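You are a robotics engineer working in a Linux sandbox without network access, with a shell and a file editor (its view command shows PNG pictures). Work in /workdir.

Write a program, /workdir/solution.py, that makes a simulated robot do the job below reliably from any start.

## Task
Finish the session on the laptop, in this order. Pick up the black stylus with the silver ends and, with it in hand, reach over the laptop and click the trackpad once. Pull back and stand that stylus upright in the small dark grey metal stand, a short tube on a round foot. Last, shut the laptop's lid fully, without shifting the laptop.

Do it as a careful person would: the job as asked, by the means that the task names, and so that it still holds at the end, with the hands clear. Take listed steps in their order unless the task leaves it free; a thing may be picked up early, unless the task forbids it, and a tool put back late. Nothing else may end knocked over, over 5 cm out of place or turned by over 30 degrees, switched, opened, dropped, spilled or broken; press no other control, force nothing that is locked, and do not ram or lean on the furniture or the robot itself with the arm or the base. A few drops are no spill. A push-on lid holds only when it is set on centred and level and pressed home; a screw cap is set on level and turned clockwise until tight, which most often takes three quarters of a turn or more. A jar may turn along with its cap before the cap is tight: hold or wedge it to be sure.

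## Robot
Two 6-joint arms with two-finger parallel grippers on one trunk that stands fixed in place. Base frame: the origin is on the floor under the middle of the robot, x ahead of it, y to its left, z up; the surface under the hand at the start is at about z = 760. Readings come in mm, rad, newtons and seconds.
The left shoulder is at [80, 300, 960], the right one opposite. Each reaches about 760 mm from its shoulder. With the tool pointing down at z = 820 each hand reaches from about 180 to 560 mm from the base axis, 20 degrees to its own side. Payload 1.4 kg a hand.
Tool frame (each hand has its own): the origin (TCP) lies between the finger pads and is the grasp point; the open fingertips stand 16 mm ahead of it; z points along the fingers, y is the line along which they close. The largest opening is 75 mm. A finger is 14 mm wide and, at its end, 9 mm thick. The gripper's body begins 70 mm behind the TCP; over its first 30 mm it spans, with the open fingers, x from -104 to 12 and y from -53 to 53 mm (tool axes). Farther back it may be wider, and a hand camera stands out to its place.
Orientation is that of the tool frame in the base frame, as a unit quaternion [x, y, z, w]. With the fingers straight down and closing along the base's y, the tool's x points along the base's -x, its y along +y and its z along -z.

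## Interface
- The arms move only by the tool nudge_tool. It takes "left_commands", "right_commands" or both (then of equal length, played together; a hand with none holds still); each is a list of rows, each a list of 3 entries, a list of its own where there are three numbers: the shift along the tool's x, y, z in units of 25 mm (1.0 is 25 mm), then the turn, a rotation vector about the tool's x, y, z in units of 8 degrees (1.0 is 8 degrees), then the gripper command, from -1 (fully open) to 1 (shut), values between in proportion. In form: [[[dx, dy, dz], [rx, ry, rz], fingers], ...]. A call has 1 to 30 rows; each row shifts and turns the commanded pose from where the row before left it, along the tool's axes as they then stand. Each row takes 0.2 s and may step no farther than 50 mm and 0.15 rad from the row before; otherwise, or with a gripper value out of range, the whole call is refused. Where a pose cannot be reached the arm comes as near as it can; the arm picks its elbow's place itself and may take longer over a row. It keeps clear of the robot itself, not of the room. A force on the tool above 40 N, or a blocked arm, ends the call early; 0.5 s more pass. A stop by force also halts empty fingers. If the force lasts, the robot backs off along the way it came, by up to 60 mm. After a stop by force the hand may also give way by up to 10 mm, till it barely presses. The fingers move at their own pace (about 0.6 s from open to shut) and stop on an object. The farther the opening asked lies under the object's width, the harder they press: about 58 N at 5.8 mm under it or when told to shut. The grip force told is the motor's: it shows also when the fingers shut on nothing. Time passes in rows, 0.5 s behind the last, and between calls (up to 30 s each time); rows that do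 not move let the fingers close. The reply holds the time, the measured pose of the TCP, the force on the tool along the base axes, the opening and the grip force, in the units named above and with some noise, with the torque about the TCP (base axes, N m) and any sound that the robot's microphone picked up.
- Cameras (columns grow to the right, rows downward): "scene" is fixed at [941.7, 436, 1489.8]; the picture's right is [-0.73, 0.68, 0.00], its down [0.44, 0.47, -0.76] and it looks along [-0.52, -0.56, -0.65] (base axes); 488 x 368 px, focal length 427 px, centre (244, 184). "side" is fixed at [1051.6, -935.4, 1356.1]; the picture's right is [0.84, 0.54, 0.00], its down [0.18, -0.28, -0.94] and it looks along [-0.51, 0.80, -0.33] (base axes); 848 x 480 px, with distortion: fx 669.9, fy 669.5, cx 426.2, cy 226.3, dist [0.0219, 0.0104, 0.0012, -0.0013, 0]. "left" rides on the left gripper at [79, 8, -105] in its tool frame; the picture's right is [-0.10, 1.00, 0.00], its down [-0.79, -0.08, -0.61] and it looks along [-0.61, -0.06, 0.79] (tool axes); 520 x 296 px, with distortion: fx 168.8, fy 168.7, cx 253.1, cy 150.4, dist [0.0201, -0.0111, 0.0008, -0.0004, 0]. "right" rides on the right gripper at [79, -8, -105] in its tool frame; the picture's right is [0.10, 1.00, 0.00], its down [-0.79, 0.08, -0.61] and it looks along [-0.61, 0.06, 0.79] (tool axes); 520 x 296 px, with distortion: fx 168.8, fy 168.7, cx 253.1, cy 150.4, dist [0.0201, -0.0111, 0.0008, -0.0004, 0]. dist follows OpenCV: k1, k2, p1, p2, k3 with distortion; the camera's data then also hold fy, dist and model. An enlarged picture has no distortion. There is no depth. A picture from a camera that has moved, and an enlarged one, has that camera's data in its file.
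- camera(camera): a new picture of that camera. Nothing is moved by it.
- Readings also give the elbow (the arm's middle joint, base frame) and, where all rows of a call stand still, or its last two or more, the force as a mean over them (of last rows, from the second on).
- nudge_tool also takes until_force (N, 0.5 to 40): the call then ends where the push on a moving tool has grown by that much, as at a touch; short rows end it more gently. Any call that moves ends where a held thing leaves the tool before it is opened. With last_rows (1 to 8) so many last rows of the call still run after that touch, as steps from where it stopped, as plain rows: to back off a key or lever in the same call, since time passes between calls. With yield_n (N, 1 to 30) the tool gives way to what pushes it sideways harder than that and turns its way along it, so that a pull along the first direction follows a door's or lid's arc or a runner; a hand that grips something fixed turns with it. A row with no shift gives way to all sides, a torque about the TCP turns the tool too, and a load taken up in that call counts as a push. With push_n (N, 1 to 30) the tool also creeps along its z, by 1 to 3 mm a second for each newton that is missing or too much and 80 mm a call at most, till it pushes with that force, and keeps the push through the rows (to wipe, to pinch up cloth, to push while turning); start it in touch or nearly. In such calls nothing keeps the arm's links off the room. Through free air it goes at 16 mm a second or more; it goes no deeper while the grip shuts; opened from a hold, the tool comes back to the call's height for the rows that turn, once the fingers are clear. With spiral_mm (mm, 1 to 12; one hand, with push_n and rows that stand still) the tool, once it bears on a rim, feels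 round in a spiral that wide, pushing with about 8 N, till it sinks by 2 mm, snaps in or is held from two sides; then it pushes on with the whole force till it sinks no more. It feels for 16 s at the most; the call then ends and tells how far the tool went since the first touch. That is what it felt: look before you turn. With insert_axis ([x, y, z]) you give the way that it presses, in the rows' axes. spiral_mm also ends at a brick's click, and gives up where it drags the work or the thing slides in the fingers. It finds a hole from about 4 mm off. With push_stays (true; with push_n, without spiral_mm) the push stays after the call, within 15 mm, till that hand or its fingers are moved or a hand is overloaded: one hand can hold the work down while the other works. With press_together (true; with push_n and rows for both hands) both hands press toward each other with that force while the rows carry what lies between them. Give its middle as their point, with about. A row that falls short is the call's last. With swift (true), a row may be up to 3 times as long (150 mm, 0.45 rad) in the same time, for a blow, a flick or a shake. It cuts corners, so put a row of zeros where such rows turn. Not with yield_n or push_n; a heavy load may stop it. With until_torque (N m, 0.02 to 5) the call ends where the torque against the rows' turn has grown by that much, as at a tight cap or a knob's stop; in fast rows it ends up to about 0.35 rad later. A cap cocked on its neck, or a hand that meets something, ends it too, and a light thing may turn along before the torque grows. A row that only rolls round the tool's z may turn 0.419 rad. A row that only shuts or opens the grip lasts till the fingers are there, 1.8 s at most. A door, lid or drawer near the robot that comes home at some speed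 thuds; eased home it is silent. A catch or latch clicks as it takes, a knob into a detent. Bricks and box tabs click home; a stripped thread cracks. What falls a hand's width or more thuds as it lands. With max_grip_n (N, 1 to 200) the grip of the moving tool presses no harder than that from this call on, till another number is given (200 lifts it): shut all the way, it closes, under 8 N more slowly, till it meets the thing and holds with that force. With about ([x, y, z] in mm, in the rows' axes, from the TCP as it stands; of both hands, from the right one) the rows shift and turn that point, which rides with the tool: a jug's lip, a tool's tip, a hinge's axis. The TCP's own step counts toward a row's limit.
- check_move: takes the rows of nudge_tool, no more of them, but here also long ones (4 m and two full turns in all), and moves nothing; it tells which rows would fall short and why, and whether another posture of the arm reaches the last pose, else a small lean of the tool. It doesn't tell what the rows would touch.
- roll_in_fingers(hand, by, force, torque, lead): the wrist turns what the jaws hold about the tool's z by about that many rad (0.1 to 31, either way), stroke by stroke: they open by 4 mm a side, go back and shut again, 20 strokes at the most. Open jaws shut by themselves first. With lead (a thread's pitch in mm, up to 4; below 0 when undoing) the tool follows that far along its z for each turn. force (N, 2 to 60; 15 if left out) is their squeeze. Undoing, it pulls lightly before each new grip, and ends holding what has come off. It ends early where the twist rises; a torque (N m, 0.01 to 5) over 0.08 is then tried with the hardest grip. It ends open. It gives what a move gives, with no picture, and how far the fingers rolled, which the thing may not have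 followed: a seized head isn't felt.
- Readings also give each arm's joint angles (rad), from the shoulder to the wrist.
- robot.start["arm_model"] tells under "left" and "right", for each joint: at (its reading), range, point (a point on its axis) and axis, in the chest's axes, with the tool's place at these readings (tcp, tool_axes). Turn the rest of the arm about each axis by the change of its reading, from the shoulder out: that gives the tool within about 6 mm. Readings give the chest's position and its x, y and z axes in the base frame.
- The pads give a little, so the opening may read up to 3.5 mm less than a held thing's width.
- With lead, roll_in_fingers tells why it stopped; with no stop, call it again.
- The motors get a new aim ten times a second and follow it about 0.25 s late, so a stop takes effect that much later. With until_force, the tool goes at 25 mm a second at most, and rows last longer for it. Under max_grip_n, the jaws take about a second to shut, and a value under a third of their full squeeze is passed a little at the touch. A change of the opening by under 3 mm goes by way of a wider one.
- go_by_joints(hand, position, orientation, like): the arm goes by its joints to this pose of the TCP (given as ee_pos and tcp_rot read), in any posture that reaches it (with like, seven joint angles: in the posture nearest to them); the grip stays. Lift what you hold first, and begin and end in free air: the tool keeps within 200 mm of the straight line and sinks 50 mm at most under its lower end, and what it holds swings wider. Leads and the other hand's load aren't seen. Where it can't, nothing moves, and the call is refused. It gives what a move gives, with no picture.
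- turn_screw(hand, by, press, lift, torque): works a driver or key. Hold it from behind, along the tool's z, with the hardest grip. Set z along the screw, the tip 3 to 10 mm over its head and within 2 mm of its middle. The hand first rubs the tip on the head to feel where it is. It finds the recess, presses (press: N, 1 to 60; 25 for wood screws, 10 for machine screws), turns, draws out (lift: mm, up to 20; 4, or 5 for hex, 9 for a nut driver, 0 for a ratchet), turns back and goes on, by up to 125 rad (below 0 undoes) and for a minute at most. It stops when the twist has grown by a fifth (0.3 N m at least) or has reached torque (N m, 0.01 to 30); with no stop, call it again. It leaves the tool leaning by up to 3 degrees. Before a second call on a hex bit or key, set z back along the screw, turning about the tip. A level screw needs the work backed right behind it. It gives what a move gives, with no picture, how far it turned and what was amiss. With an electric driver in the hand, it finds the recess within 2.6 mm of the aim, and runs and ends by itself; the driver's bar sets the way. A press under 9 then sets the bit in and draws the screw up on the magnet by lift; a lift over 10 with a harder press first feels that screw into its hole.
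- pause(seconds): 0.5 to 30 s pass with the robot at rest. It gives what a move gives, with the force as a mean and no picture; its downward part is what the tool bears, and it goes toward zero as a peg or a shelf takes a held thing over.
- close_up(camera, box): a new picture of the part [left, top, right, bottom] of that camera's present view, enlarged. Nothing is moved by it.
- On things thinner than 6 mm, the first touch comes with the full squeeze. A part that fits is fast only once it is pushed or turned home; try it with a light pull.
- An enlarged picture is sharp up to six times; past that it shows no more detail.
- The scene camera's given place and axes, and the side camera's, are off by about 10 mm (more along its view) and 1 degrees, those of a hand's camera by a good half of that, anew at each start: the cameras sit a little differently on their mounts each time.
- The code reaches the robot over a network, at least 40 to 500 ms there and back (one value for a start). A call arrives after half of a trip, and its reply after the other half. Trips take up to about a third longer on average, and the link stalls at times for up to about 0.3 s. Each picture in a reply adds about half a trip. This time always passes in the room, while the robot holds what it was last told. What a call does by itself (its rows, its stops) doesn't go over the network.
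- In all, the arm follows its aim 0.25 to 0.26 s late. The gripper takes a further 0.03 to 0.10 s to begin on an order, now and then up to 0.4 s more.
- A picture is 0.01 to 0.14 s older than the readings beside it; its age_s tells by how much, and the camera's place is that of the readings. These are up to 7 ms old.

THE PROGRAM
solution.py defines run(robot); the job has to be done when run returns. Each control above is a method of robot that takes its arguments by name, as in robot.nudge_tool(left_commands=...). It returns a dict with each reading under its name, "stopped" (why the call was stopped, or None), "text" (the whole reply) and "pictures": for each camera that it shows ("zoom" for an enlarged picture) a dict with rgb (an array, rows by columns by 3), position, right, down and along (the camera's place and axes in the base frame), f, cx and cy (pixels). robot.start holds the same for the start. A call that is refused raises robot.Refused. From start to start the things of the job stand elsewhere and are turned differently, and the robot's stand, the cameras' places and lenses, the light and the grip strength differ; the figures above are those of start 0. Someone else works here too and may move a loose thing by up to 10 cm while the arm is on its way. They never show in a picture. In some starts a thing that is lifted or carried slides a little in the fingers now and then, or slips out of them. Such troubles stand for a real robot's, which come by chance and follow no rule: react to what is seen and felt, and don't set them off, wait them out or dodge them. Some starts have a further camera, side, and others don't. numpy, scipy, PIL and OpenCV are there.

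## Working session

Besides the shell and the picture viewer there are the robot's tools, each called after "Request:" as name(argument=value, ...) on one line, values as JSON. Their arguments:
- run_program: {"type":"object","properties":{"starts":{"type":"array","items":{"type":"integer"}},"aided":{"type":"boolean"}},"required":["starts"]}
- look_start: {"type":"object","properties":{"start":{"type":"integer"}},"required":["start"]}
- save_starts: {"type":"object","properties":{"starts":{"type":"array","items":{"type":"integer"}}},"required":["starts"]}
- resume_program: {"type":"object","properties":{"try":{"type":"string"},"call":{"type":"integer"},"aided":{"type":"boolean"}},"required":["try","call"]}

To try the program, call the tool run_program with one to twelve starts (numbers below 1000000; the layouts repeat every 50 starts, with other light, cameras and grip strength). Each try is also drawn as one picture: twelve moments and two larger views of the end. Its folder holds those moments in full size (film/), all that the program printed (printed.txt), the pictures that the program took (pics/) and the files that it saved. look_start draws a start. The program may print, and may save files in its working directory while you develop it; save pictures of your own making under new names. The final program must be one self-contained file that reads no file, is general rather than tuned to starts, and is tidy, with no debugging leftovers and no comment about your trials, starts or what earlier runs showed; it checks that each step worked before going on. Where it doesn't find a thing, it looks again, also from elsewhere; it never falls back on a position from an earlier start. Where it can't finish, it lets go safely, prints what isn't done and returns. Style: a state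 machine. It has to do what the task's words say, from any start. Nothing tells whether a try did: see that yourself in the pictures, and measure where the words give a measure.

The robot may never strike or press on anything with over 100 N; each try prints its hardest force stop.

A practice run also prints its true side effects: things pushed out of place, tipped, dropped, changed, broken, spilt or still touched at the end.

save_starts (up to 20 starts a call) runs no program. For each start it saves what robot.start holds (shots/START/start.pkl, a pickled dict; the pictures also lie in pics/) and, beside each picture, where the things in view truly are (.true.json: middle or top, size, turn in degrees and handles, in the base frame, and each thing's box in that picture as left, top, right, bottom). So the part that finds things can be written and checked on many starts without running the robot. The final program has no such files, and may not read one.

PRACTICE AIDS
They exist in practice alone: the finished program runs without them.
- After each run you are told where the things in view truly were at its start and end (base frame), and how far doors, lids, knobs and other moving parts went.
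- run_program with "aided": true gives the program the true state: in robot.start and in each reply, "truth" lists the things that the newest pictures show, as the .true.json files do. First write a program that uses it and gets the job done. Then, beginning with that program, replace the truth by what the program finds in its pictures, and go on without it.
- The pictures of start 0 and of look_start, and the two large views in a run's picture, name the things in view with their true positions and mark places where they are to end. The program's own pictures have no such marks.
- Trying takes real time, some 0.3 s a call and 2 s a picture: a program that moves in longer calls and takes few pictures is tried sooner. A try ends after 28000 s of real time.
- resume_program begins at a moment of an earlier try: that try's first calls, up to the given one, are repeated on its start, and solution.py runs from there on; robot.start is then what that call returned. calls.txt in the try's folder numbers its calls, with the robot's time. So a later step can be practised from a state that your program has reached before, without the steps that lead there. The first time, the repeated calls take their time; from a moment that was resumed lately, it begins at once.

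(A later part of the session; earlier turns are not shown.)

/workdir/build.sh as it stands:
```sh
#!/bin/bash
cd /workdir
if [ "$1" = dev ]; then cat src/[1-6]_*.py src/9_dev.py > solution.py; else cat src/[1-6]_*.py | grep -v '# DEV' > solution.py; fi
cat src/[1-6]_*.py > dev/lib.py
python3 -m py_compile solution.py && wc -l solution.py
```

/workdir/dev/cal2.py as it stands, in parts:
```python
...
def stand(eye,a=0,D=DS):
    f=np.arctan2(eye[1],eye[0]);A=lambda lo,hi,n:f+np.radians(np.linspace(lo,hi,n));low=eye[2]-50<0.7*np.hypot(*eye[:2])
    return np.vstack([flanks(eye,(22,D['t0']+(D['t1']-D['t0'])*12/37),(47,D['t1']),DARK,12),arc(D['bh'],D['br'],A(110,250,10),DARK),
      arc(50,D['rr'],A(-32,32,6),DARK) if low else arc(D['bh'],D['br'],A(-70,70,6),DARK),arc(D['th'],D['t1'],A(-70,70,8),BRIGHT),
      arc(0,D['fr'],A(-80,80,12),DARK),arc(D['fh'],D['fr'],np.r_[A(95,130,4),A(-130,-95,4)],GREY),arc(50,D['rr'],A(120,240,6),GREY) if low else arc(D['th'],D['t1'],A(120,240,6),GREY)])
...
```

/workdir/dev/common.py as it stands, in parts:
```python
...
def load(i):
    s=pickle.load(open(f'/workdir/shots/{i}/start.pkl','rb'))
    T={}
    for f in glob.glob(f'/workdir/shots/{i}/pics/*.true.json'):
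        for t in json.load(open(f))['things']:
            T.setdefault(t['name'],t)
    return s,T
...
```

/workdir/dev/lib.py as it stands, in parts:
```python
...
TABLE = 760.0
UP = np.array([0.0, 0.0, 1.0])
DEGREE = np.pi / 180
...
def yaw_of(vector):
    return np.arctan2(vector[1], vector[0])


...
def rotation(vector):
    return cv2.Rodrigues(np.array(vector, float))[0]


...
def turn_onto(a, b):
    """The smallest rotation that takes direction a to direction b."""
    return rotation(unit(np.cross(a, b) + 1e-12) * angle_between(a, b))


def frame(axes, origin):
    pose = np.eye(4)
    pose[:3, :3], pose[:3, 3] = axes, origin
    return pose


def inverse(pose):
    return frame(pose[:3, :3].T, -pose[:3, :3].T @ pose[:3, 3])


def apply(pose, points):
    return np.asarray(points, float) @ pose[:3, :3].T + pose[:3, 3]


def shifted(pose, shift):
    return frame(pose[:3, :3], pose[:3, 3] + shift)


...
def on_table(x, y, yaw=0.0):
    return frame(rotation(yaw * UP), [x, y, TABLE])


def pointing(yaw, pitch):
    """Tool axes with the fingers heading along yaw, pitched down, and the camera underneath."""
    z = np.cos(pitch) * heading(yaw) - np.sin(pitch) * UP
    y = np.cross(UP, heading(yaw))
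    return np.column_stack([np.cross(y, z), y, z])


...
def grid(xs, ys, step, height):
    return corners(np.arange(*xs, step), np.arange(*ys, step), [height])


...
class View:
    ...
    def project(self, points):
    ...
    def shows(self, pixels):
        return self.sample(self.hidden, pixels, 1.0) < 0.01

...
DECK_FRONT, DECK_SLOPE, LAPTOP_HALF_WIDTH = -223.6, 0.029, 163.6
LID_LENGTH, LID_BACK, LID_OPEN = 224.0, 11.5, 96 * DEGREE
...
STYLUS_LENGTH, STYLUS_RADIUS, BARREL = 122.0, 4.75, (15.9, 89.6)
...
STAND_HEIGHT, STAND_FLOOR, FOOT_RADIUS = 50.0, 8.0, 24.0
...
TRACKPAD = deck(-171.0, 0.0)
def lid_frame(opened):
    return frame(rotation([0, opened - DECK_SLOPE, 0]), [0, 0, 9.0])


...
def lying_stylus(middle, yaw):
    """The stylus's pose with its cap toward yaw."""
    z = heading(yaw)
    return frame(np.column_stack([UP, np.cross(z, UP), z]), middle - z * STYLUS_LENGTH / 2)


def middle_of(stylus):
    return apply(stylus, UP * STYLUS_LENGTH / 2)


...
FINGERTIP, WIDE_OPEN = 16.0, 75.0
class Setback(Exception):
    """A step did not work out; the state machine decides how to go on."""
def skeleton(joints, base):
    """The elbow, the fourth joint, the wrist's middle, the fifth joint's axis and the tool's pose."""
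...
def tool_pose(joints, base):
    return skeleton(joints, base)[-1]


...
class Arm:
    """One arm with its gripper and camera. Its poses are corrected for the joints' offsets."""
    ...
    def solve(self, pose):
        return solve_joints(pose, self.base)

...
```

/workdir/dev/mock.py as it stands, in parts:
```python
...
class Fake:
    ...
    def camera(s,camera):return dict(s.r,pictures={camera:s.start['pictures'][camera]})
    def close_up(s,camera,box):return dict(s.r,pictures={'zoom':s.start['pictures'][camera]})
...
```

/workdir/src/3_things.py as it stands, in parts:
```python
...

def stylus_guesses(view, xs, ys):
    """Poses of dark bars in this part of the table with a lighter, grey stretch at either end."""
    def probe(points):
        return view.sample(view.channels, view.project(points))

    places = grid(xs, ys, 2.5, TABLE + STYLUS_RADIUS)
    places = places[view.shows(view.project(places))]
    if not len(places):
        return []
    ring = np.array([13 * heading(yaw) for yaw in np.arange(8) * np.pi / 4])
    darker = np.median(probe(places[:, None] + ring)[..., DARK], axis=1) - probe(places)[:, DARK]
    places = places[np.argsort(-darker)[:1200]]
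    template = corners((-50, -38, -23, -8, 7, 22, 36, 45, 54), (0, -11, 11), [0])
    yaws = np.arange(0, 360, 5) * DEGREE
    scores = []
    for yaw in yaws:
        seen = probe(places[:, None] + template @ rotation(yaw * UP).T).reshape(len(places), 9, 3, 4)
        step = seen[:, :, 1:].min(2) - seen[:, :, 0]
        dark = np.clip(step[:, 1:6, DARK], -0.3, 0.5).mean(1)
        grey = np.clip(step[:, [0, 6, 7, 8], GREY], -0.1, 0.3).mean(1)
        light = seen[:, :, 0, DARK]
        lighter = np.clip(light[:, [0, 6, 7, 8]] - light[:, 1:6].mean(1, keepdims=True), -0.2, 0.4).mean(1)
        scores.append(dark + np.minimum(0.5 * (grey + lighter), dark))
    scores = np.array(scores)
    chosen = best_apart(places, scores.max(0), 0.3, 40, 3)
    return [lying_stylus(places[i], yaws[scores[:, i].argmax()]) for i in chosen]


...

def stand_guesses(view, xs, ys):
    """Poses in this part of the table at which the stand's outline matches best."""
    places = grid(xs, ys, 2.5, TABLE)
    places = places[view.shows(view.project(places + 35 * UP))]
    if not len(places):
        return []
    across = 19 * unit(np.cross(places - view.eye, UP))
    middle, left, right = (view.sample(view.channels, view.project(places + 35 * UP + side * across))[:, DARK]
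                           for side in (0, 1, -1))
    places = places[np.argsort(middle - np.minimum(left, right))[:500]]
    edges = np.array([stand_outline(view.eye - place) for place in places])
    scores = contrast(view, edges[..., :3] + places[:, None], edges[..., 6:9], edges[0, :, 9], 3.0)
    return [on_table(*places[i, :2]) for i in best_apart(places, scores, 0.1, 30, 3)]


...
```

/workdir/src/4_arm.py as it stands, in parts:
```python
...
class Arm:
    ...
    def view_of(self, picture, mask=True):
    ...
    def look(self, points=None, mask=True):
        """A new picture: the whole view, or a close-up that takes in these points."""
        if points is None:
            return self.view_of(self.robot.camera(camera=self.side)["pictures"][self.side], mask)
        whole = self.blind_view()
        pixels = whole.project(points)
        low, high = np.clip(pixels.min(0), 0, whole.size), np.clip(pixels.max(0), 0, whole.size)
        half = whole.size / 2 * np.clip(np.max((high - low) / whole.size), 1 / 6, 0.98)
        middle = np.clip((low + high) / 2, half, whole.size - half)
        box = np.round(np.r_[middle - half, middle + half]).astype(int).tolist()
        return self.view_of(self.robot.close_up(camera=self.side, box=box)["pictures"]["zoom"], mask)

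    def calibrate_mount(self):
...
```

View /workdir/out/a.png

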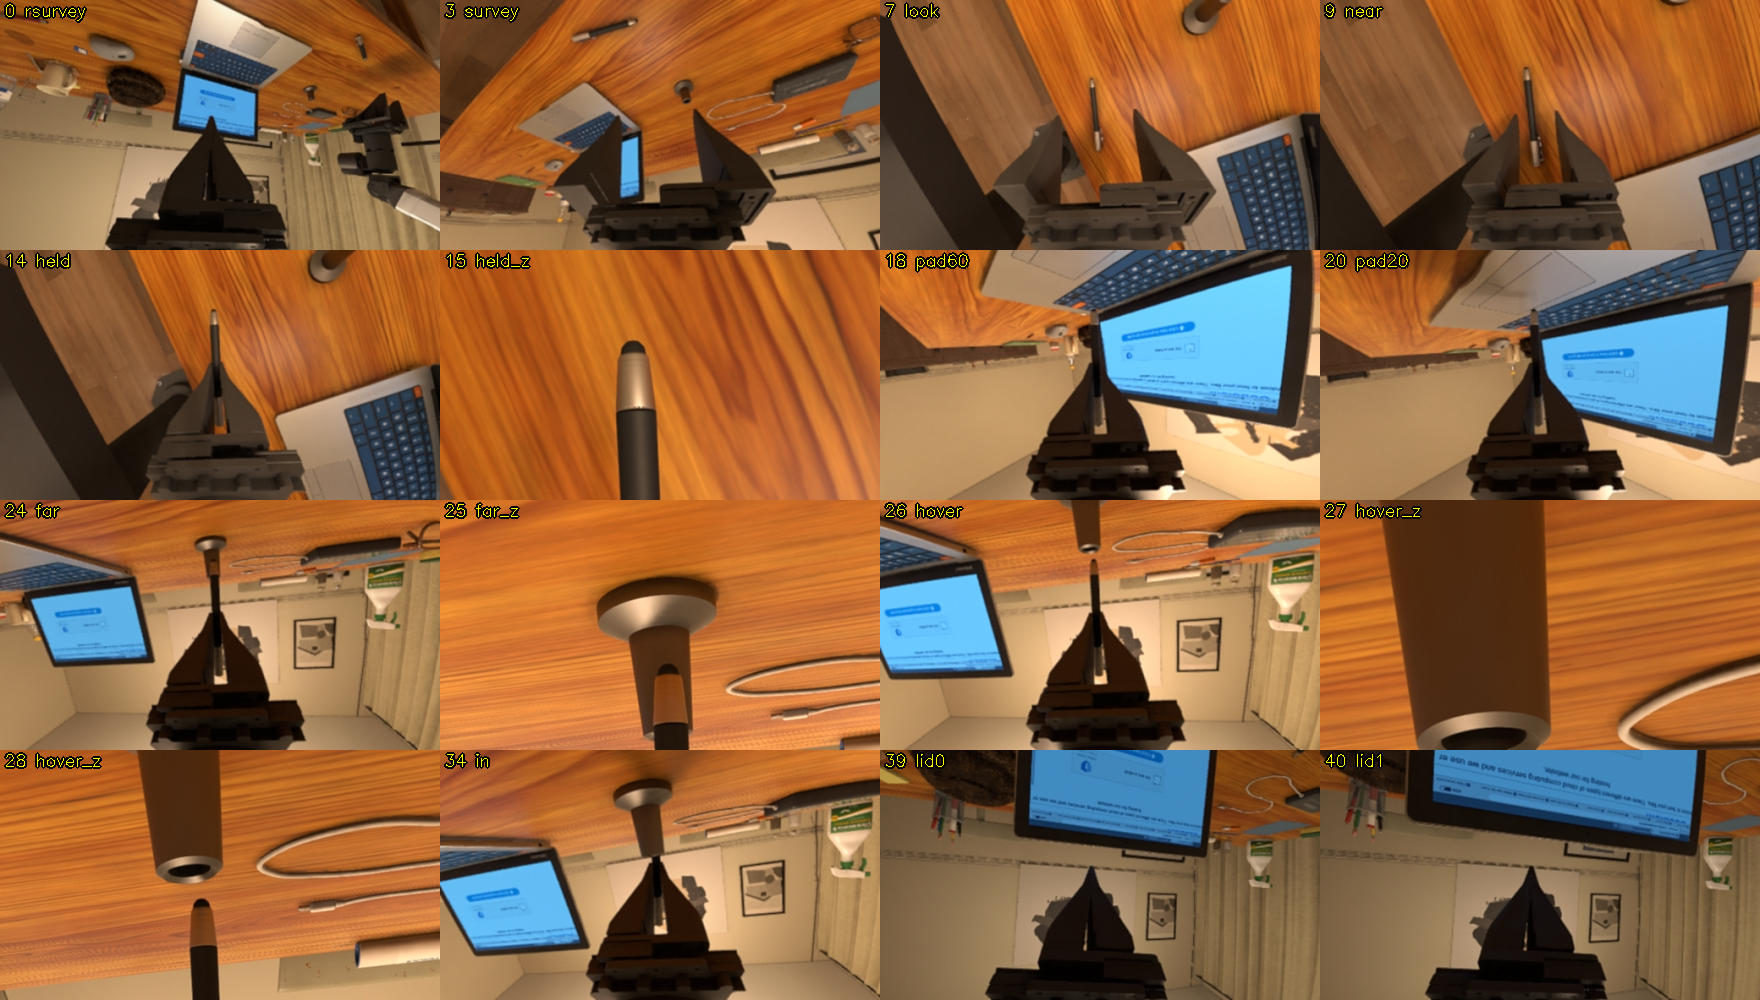

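```bash
cd /workdir; cat > src/5_plan.py <<'E'
# ---------------------------------------------------------------- planning

DECK_BOX = ((DECK_FRONT, -LAPTOP_HALF_WIDTH, -20), (12, LAPTOP_HALF_WIDTH, 13))
LID_BOX = ((-LID_LENGTH, -LAPTOP_HALF_WIDTH, 3), (0, LAPTOP_HALF_WIDTH, LID_BACK))
# The stylus is pinched PINCH ahead of the TCP and GRIP_PLACE from its tip. For the work the
# fingers lean toward the tip, so that the camera clears the table when the stylus is upright.
PINCH, GRIP_PLACE, WORK_LEAN, PICK_OPENING = 11.0, 64.0, 23 * DEGREE, 34.0
HOOK_OVERLAP, HOOK_SIDEWAYS = 35.0, -60.0


def box_distance(points, low, high):
    return np.linalg.norm(points - np.clip(points, low, high), axis=-1)


class Desk:
    """Where the things are believed to be; None stands for not known."""

    def __init__(self):
        self.laptop = self.stand = self.stylus = None
        self.opened = LID_OPEN
        self.stand_top = STAND_HEIGHT

    @property
    def lid(self):
        return self.laptop @ lid_frame(self.opened)

    def distance(self, points):
        """How far each point is from the laptop and the stand."""
        gaps = [np.full(len(points), np.inf)]
        if self.laptop is not None:
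            gaps += [box_distance(apply(inverse(self.laptop), points), *DECK_BOX),
                     box_distance(apply(inverse(self.lid), points), *LID_BOX)]
        if self.stand is not None:
            x, y, z = apply(inverse(self.stand), points).T
            section = np.column_stack([np.hypot(x, y), z])
            gaps += [box_distance(section, (0, -20), size) for size in ((FOOT_RADIUS, 12), (12, self.stand_top))]
        return np.min(gaps, axis=0)


def clearance(arm, desk, joints, opening):
    """The least gap between the arm, taken as a set of balls, and what is on the desk."""
    elbow, fourth, wrist, fifth, pose = skeleton(joints, arm.base)
    fingers = [(x, side * (opening / 2 + y), z, radius)
               for x, y, z, radius in ((0, 3, 10, 7), (-1, 5, -4, 9), (-8, 9, -22, 12), (-20, 14, -44, 18))
               for side in (1, -1)]
    body = [(x, y, -80, 22) for x in (-84, -46, -8) for y in (-34, 0, 34)]
    hand = np.array(fingers + body + [(82, 0, -110, 22), (35, 0, -125, 20), (-44, 0, -125, 36)])
    links = [wrist - 35 * fifth, wrist + 35 * fifth] + [fourth + part * (elbow - fourth) for part in (0, 0.3, 0.6)]
    centres = np.vstack([apply(pose, hand[:, :3]), links])
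    radii = np.r_[hand[:, 3], np.full(len(links), 38)]
    over_table = (centres[:, 2] - TABLE - radii)[len(fingers):]
    return min(np.min(desk.distance(centres) - radii), over_table.min())


def comfort(arm, desk, poses, opening):
    """From 1 where the arm has ample room at all of these poses, down to 0 where it has none."""
    leeway = min(arm.leeway(pose) for pose in poses) / 0.25
    if leeway <= 0:
        return 0.0
    return min(1.0, leeway, *(clearance(arm, desk, arm.solve(pose), opening) / 18 for pose in poses))


def easiest(options, rate, floor=0.25):
    """Of (cost, option) pairs, the option whose rating less its cost is best; None if none will do."""
    best, best_score = None, -np.inf
    for cost, option in sorted(options, key=lambda pair: pair[0]):
        if 1 - cost <= best_score:
            break
        rating = rate(option)
        if rating > floor and rating - cost > best_score:
            best, best_score = option, rating - cost
    return best


def rest_pose(arm):
    """The hand drawn back and up on its own side."""
    side = np.sign(arm.base[1])
    return frame(pointing(0.1 * side, 65 * DEGREE), arm.base + [260, 40 * side, 70])


def route(arm, desk, target, load=()):
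    """Joint vectors that lead to target clear of the desk; load lists points held in the tool."""
    def room(joints):
        gap = clearance(arm, desk, joints, arm.opening)
        points = apply(tool_pose(joints, arm.base), np.vstack([FINGERTIP * UP, *load]))
        return min(gap, desk.distance(points).min() - 5, points[:, 2].min() - TABLE)

    start, goal = arm.joints, arm.solve(target)
    rise, drop = (arm.solve(shifted(pose, 70 * UP)) for pose in (arm.pose, target))
    rest = arm.solve(rest_pose(arm))
    needed = min(30, room(start), room(goal)) - 4
    for way in ([], [drop], [rise, drop], [rest], [rise, rest, drop]):
        stops = [start, *way, goal]
        if all(room(a + (b - a) * part) > needed for a, b in zip(stops, stops[1:]) for part in np.linspace(0, 1, 16)):
            return stops[1:]
    raise Setback("there is no clear way")


def hold(facing, lean, roll=0.0, place=GRIP_PLACE):
    """The tool's pose in the lying stylus's frame; facing 1 has the camera on the tip's side."""
    axes = np.array([[0, 0, -1], [0, -facing, 0], [-facing, 0, 0]]) @ rotation([roll, 0, 0]) @ rotation([0, lean, 0])
    return frame(axes, place * UP - PINCH * axes[:, 2])


WORK_HOLDS = [(abs(more) / 15, hold(1, WORK_LEAN + more * DEGREE)) for more in (0, -2, 3)]
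FETCH_HOLDS = [(abs(lean) / 120 + abs(roll) / 25 + abs(place - 62) / 80, hold(facing, lean * DEGREE, roll * DEGREE, place))
               for facing in (1, -1) for lean in (22, 12, 0, -12, -24, -34, -42)
               for roll in (0, 10, -10, 18, -18) for place in (62, 40)]


def above(grasp, height):
    """The pose from which the hand comes down to a grasp."""
    way = UP - grasp[:3, 2] if grasp[2, 0] < 0 else UP
    return shifted(grasp, height * way / way[2])


def grasp_comfort(arm, desk, stylus, tool):
    grasp = stylus @ tool
    return comfort(arm, desk, [grasp, above(grasp, 30), above(grasp, 65)], PICK_OPENING)


def choose_hold(arm, desk, holds):
    return easiest(holds, lambda tool: grasp_comfort(arm, desk, desk.stylus, tool))


def choose_spot(arm, desk, tool):
    """Where to lay the stylus, held as tool says, so that it can be taken up for the work."""
    def rate(stylus):
        room = desk.distance(apply(stylus, np.outer((0, 0.5, 1), STYLUS_LENGTH * UP))).min() / 60
        for option in (WORK_HOLDS[0][1], tool):
            room = min(room, grasp_comfort(arm, desk, stylus, option)) if room > 0 else 0
        return room

    places = apply(desk.laptop, grid((DECK_FRONT - 45, -60), (LAPTOP_HALF_WIDTH + 70, LAPTOP_HALF_WIDTH + 280), 35, 0))
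    places[:, 2] = TABLE + STYLUS_RADIUS
    options = [(np.linalg.norm(place - middle_of(desk.stylus)) / 2000
                + abs((yaw - yaw_of(place - arm.base) + np.pi) % (2 * np.pi) - np.pi) / 20, lying_stylus(place, yaw))
               for place in places for yaw in np.arange(-180, 180, 15) * DEGREE]
    return easiest(options, rate)


def upright(held, tip, yaw):
    """The tool's pose that has the held stylus upright with its tip at this point."""
    axes = pointing(yaw, WORK_LEAN)
    axes = turn_onto(axes @ held[:3, 2], UP) @ axes
    return frame(axes, tip - axes @ held[:3, 3])


def choose_heading(arm, desk, held, tip, rise):
    """From which side the hand best brings the upright stylus's tip down to this point."""
    straight_out = yaw_of(tip - arm.base)
    options = [(abs(turn) / 100, straight_out + turn * DEGREE) for turn in range(-40, 41, 8)]
    return easiest(options, lambda yaw: comfort(arm, desk, [upright(held, tip + height * UP, yaw)
                                                            for height in (0, rise / 2, rise)], 2 * STYLUS_RADIUS), 0.15)


def hook(arm, desk, opened, lift=0.0):
    """The tool's pose, as steep as the arm can reach, with the shut fingers laid over the lid's edge."""
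    lid = desk.laptop @ lid_frame(opened)
    edge, inward = apply(lid, (-LID_LENGTH, HOOK_SIDEWAYS, LID_BACK)), lid[:3, 0]
    for pitch in np.arange(70, 10, -1.5) * DEGREE:
        axes = pointing((yaw_of(edge - arm.base) + yaw_of(desk.laptop[:3, 0])) / 2, pitch)
        tip = edge + HOOK_OVERLAP * (axes[:, 2] if pitch < opened else inward) + lift * UP
        pose = frame(axes, tip - axes @ (5, 0, FINGERTIP))
        if arm.solve(pose)[2] > 0.7 and arm.leeway(pose) > 0.15:
            return pose
    raise Setback("the lid's edge is out of reach")


E
./build.sh; cd dev; cat > plan_test.py <<'E'
import time
from common import load
from lib import *
class R: pass
def setup(i):
    s,T=load(i); r=R(); r.start=s
    L,Rt=Arm(r,'left'),Arm(r,'right'); d=Desk()
    d.laptop=on_table(*T['laptop lid']['pivot'][:2]); sd=T['stylus stand']; d.stand=on_table(*sd.get('top',sd.get('centre'))[:2])
    d.stylus=lying_stylus(np.array([*T['stylus']['centre'][:2],764.75]),T['stylus']['yaw']*DEGREE)
    return L,Rt,d
def desc(t):
    f=-np.sign(t[2,0]); a=np.array([[0,0,-1],[0,-f,0],[-f,0,0]]).T@t[:3,:3]
    return (int(f),*np.round(Rotation.from_matrix(a).as_euler('XYZ',degrees=True)[:2]).astype(int).tolist(),round(apply(t,PINCH*UP)[2]))
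if __name__=='__main__':
  for i in range(40):
    L,Rt,d=setup(i); t0=time.time()
    h=choose_hold(L,d,WORK_HOLDS); o=f'{i} '
    if h is not None: o+=f'work {desc(h)} {grasp_comfort(L,d,d.stylus,h):.2f}'
    else:
        h=choose_hold(L,d,FETCH_HOLDS)
        if h is None: o+='NO HOLD'
        else:
            o+=f'fetch {desc(h)} {grasp_comfort(L,d,d.stylus,h):.2f}'
            sp=choose_spot(L,d,h)
            o+=' NO SPOT' if sp is None else f' -> {middle_of(sp)[:2].round()} {yaw_of(sp[:3,2])/DEGREE:.0f} {grasp_comfort(L,d,sp,h):.2f} {grasp_comfort(L,d,sp,WORK_HOLDS[0][1]):.2f}'
    held=inverse(WORK_HOLDS[0][1])
    for tip,rise in((apply(d.laptop,TRACKPAD),50),(apply(d.stand,9*UP),70)):
        y=choose_heading(L,d,held,tip,rise)
        o+=' | NONE' if y is None else f' | {(y-yaw_of(tip-L.base))/DEGREE:.0f} {comfort(L,d,[upright(held,tip+h*UP,y) for h in (0,rise)],9.5):.2f}'
    o+=' lid '+str([round(np.arcsin(-hook(Rt,d,a*DEGREE,l)[2,2])/DEGREE) for a,l in((96,35),(96,0),(80,0),(60,0),(30,0),(0,0))])
    print(o,f'{time.time()-t0:.1f}s')
E
python3 plan_test.py
```

```text
873 solution.py
0 fetch (-1, 0, 0, 62) 1.00 -> [426. 224.] 60 1.00 1.00 | 0 1.00 | -8 0.91 lid [30, 34, 49, 67, 70, 70] 0.3s
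1 work (1, 0, 23, 64) 1.00 | 0 1.00 | 0 0.91 lid [25, 28, 43, 61, 70, 70] 0.0s
2 work (1, 0, 23, 64) 1.00 | 0 1.00 | 0 0.91 lid [38, 43, 56, 70, 70, 70] 0.0s
3 fetch (1, 0, -24, 62) 0.30 -> [426. 169.] 45 1.00 1.00 | 0 1.00 | 0 0.91 lid [28, 33, 46, 64, 70, 70] 0.6s
4 work (1, 0, 23, 64) 1.00 | 0 1.00 | 0 0.91 lid [46, 51, 64, 70, 70, 70] 0.0s
5 work (1, 0, 23, 64) 1.00 | 0 1.00 | 0 0.91 lid [40, 43, 56, 70, 70, 70] 0.0s
6 work (1, 0, 23, 64) 1.00 | 0 1.00 | 0 0.91 lid [28, 31, 46, 64, 70, 70] 0.0s
7 fetch (1, 0, 0, 62) 1.00 -> [326. 219.] -15 1.00 1.00 | 0 1.00 | 0 0.91 lid [46, 51, 64, 70, 70, 70] 0.2s
8 work (1, 0, 23, 64) 1.00 | 0 1.00 | 0 0.91 lid [42, 46, 60, 70, 70, 70] 0.0s
9 fetch (-1, 0, 0, 62) 1.00 -> [376. 219.] 60 1.00 1.00 | 0 1.00 | 0 0.91 lid [36, 40, 54, 70, 70, 70] 0.4s
10 fetch (1, 0, -12, 62) 0.81 -> [426. 169.] 45 1.00 1.00 | 0 1.00 | 0 0.91 lid [28, 33, 46, 64, 70, 70] 0.3s
11 work (1, 0, 23, 64) 1.00 | 0 1.00 | 0 0.91 lid [38, 43, 56, 70, 70, 70] 0.0s
12 fetch (1, 0, 0, 62) 1.00 -> [341. 289.] 0 1.00 1.00 | 0 1.00 | 0 0.91 lid [36, 40, 54, 70, 70, 70] 0.3s
13 fetch (-1, 0, 0, 62) 1.00 -> [376. 189.] -90 1.00 1.00 | 0 1.00 | 0 0.91 lid [42, 46, 60, 70, 70, 70] 0.3s
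14 work (1, 0, 23, 64) 1.00 | 0 1.00 | 0 0.91 lid [51, 55, 69, 70, 70, 70] 0.0s
15 fetch (-1, 0, -12, 62) 1.00 -> [516. 324.] 90 1.00 1.00 | 0 1.00 | 0 0.91 lid [36, 40, 54, 70, 70, 70] 0.2s
16 fetch (1, 0, -12, 62) 1.00 -> [516. 204.] 75 1.00 1.00 | 0 1.00 | 0 0.91 lid [38, 43, 56, 70, 70, 70] 0.2s
17 work (1, 0, 23, 64) 0.86 | 0 1.00 | 0 0.91 lid [40, 43, 56, 70, 70, 70] 0.0s
18 fetch (-1, 0, 0, 62) 1.00 -> [481. 154.] -105 1.00 1.00 | 0 1.00 | -32 0.91 lid [42, 46, 60, 70, 70, 70] 0.3s
19 work (1, 0, 23, 64) 1.00 | 0 1.00 | 0 0.91 lid [28, 33, 46, 64, 70, 70] 0.0s
20 work (1, 0, 23, 64) 1.00 | 0 1.00 | 0 0.91 lid [38, 43, 56, 70, 70, 70] 0.0s
21 fetch (1, 0, 0, 62) 0.91 -> [341. 254.] -15 1.00 1.00 | 0 1.00 | 0 0.91 lid [36, 40, 54, 70, 70, 70] 0.3s
22 fetch (1, 0, 0, 62) 1.00 -> [341. 119.] 15 1.00 1.00 | 0 1.00 | 0 0.91 lid [42, 46, 60, 70, 70, 70] 0.3s
23 work (1, 0, 23, 64) 0.95 | 0 1.00 | 0 0.91 lid [42, 46, 60, 70, 70, 70] 0.0s
24 fetch (-1, 0, -12, 62) 1.00 -> [516. 204.] 75 1.00 1.00 | 0 1.00 | 0 0.91 lid [40, 43, 56, 70, 70, 70] 0.2s
25 fetch (-1, 0, 0, 62) 1.00 -> [376. 359.] -60 1.00 1.00 | 0 1.00 | 0 0.91 lid [36, 40, 54, 70, 70, 70] 0.2s
26 work (1, 0, 23, 64) 1.00 | 0 1.00 | 0 0.91 lid [52, 56, 70, 70, 70, 70] 0.0s
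27 fetch (-1, 10, -34, 62) 1.00 -> [496. 189.] -105 1.00 1.00 | 0 1.00 | 0 0.91 lid [31, 34, 49, 67, 70, 70] 0.4s
28 fetch (1, 0, -24, 62) 1.00 -> [496. 239.] -90 1.00 1.00 | 0 1.00 | 0 0.91 lid [28, 33, 46, 64, 70, 70] 0.4s
29 fetch (-1, 0, 0, 62) 1.00 -> [446. 274.] -75 1.00 1.00 | 0 1.00 | 0 0.91 lid [40, 43, 56, 70, 70, 70] 0.2s
30 fetch (-1, 0, 0, 62) 1.00 -> [376. 169.] 60 1.00 1.00 | 0 1.00 | 0 0.91 lid [40, 43, 56, 70, 70, 70] 0.4s
31 fetch (1, 0, 0, 62) 1.00 -> [481. 324.] -75 1.00 1.00 | 0 1.00 | -40 0.88 lid [36, 40, 54, 70, 70, 70] 0.3s
32 work (1, 0, 23, 64) 0.98 | 0 1.00 | 0 0.91 lid [46, 51, 64, 70, 70, 70] 0.0s
33 work (1, 0, 23, 64) 1.00 | 0 1.00 | 0 0.91 lid [36, 40, 54, 70, 70, 70] 0.0s
34 fetch (-1, 0, 0, 62) 1.00 -> [341. 169.] 45 1.00 1.00 | 0 1.00 | 0 0.91 lid [40, 43, 56, 70, 70, 70] 0.3s
35 fetch (-1, 0, 0, 62) 1.00 -> [461. 259.] 75 1.00 1.00 | 0 1.00 | 0 0.91 lid [30, 34, 49, 67, 70, 70] 0.3s
36 work (1, 0, 23, 64) 0.40 | 0 1.00 | 0 0.91 lid [28, 33, 46, 64, 70, 70] 0.0s
37 work (1, 0, 23, 64) 1.00 | 0 1.00 | 0 0.91 lid [51, 55, 69, 70, 70, 70] 0.0s
38 fetch (-1, 0, 0, 62) 0.58 -> [376. 134.] 45 1.00 1.00 | 0 1.00 | 0 0.91 lid [40, 43, 56, 70, 70, 70] 0.3s
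39 fetch (-1, 0, 0, 62) 1.00 -> [341. 254.] 60 1.00 1.00 | 0 1.00 | 0 0.91 lid [36, 40, 54, 70, 70, 70] 0.3s
```

```bash
cd /workdir; python3 - <<'E'
import re
p='src/3_things.py'; s=open(p).read()
s=s.replace('''def stylus_guesses(view, xs, ys):
    """Poses of dark bars in this part of the table with a lighter, grey stretch at either end."""''','''def stylus_guesses(view, places):
    """Poses of dark bars on these places that have a lighter, grey stretch at either end."""''')
s=s.replace('''    places = grid(xs, ys, 2.5, TABLE + STYLUS_RADIUS)
    places = places[view.shows(view.project(places))]
''','''    places = places[view.shows(view.project(places))] + STYLUS_RADIUS * UP
''')
s=s.replace('''def stand_guesses(view, xs, ys):
    """Poses in this part of the table at which the stand's outline matches best."""
    places = grid(xs, ys, 2.5, TABLE)
''','''def stand_guesses(view, places):
    """Poses on these places at which the stand's outline matches best."""
''')
open(p,'w').write(s)
p='src/4_arm.py'; s=open(p).read()
s=s.replace('''        if points is None:
            return self.view_of(self.robot.camera(camera=self.side)["pictures"][self.side], mask)
''','''        if points is None:
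            self.reply = self.robot.camera(camera=self.side)
            return self.view_of(self.reply["pictures"][self.side], mask)
''')
s=s.replace('''        return self.view_of(self.robot.close_up(camera=self.side, box=box)["pictures"]["zoom"], mask)
''','''        self.reply = self.robot.close_up(camera=self.side, box=box)
        return self.view_of(self.reply["pictures"]["zoom"], mask)
''')
open(p,'w').write(s)
E
head -5 runs/006_start19/calls.txt | cut -c1-400; cat runs/006_start19/pics/$(ls runs/006_start19/pics | grep json | sed -n 8p); python3 - <<'E'
import pickle
s=pickle.load(open('/workdir/shots/0/start.pkl','rb'));print(list(s.keys()));print(s['text'][:300])
E
```

```text
1 2.5 s nudge_tool
2 2.6 s camera
3 2.8 s close_up
4 3.0 s close_up
5 5.2 s nudge_tool
{"position": [331.4, 294.5, 1045.0], "right": [0.5089, 0.8602, 0.0323], "down": [0.4422, -0.2934, 0.8475], "along": [0.7386, -0.4171, -0.5297], "f": 168.8, "cx": 253.1, "cy": 150.4, "fy": 168.7, "dist": [0.0201, -0.0111, 0.0008, -0.0004, 0], "model": "radial", "age_s": 0.12}['stopped', 'text', 'clock', 'left_ee_pos', 'left_tcp_rot', 'left_contact_force', 'left_moment', 'left_opening', 'left_gripper_force', 'left_joint angles', 'left_elbow', 'right_ee_pos', 'right_tcp_rot', 'right_contact_force', 'right_moment', 'right_opening', 'right_gripper_force', 'right_joint angles', 'right_elbow', 'chest position', 'chest axes', 'pictures', 'arm_model']
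clock: 0.0
left_ee_pos: [398.8, 302.8, 884.7]
left_tcp_rot: [0.0, 1.0, 0.004, 0.004]
left_contact_force: [-0.3, -0.2, -0.6]
left_moment: [0.02, -0.02, -0.01]
left_opening: 75.2
left_gripper_force: 0.0
left_joint angles: [-0.005, 0.466, 0.0, 1.628, 1.04, 1.578, -0.005]
left_elbow: [199.5, 302.0, 1193
```

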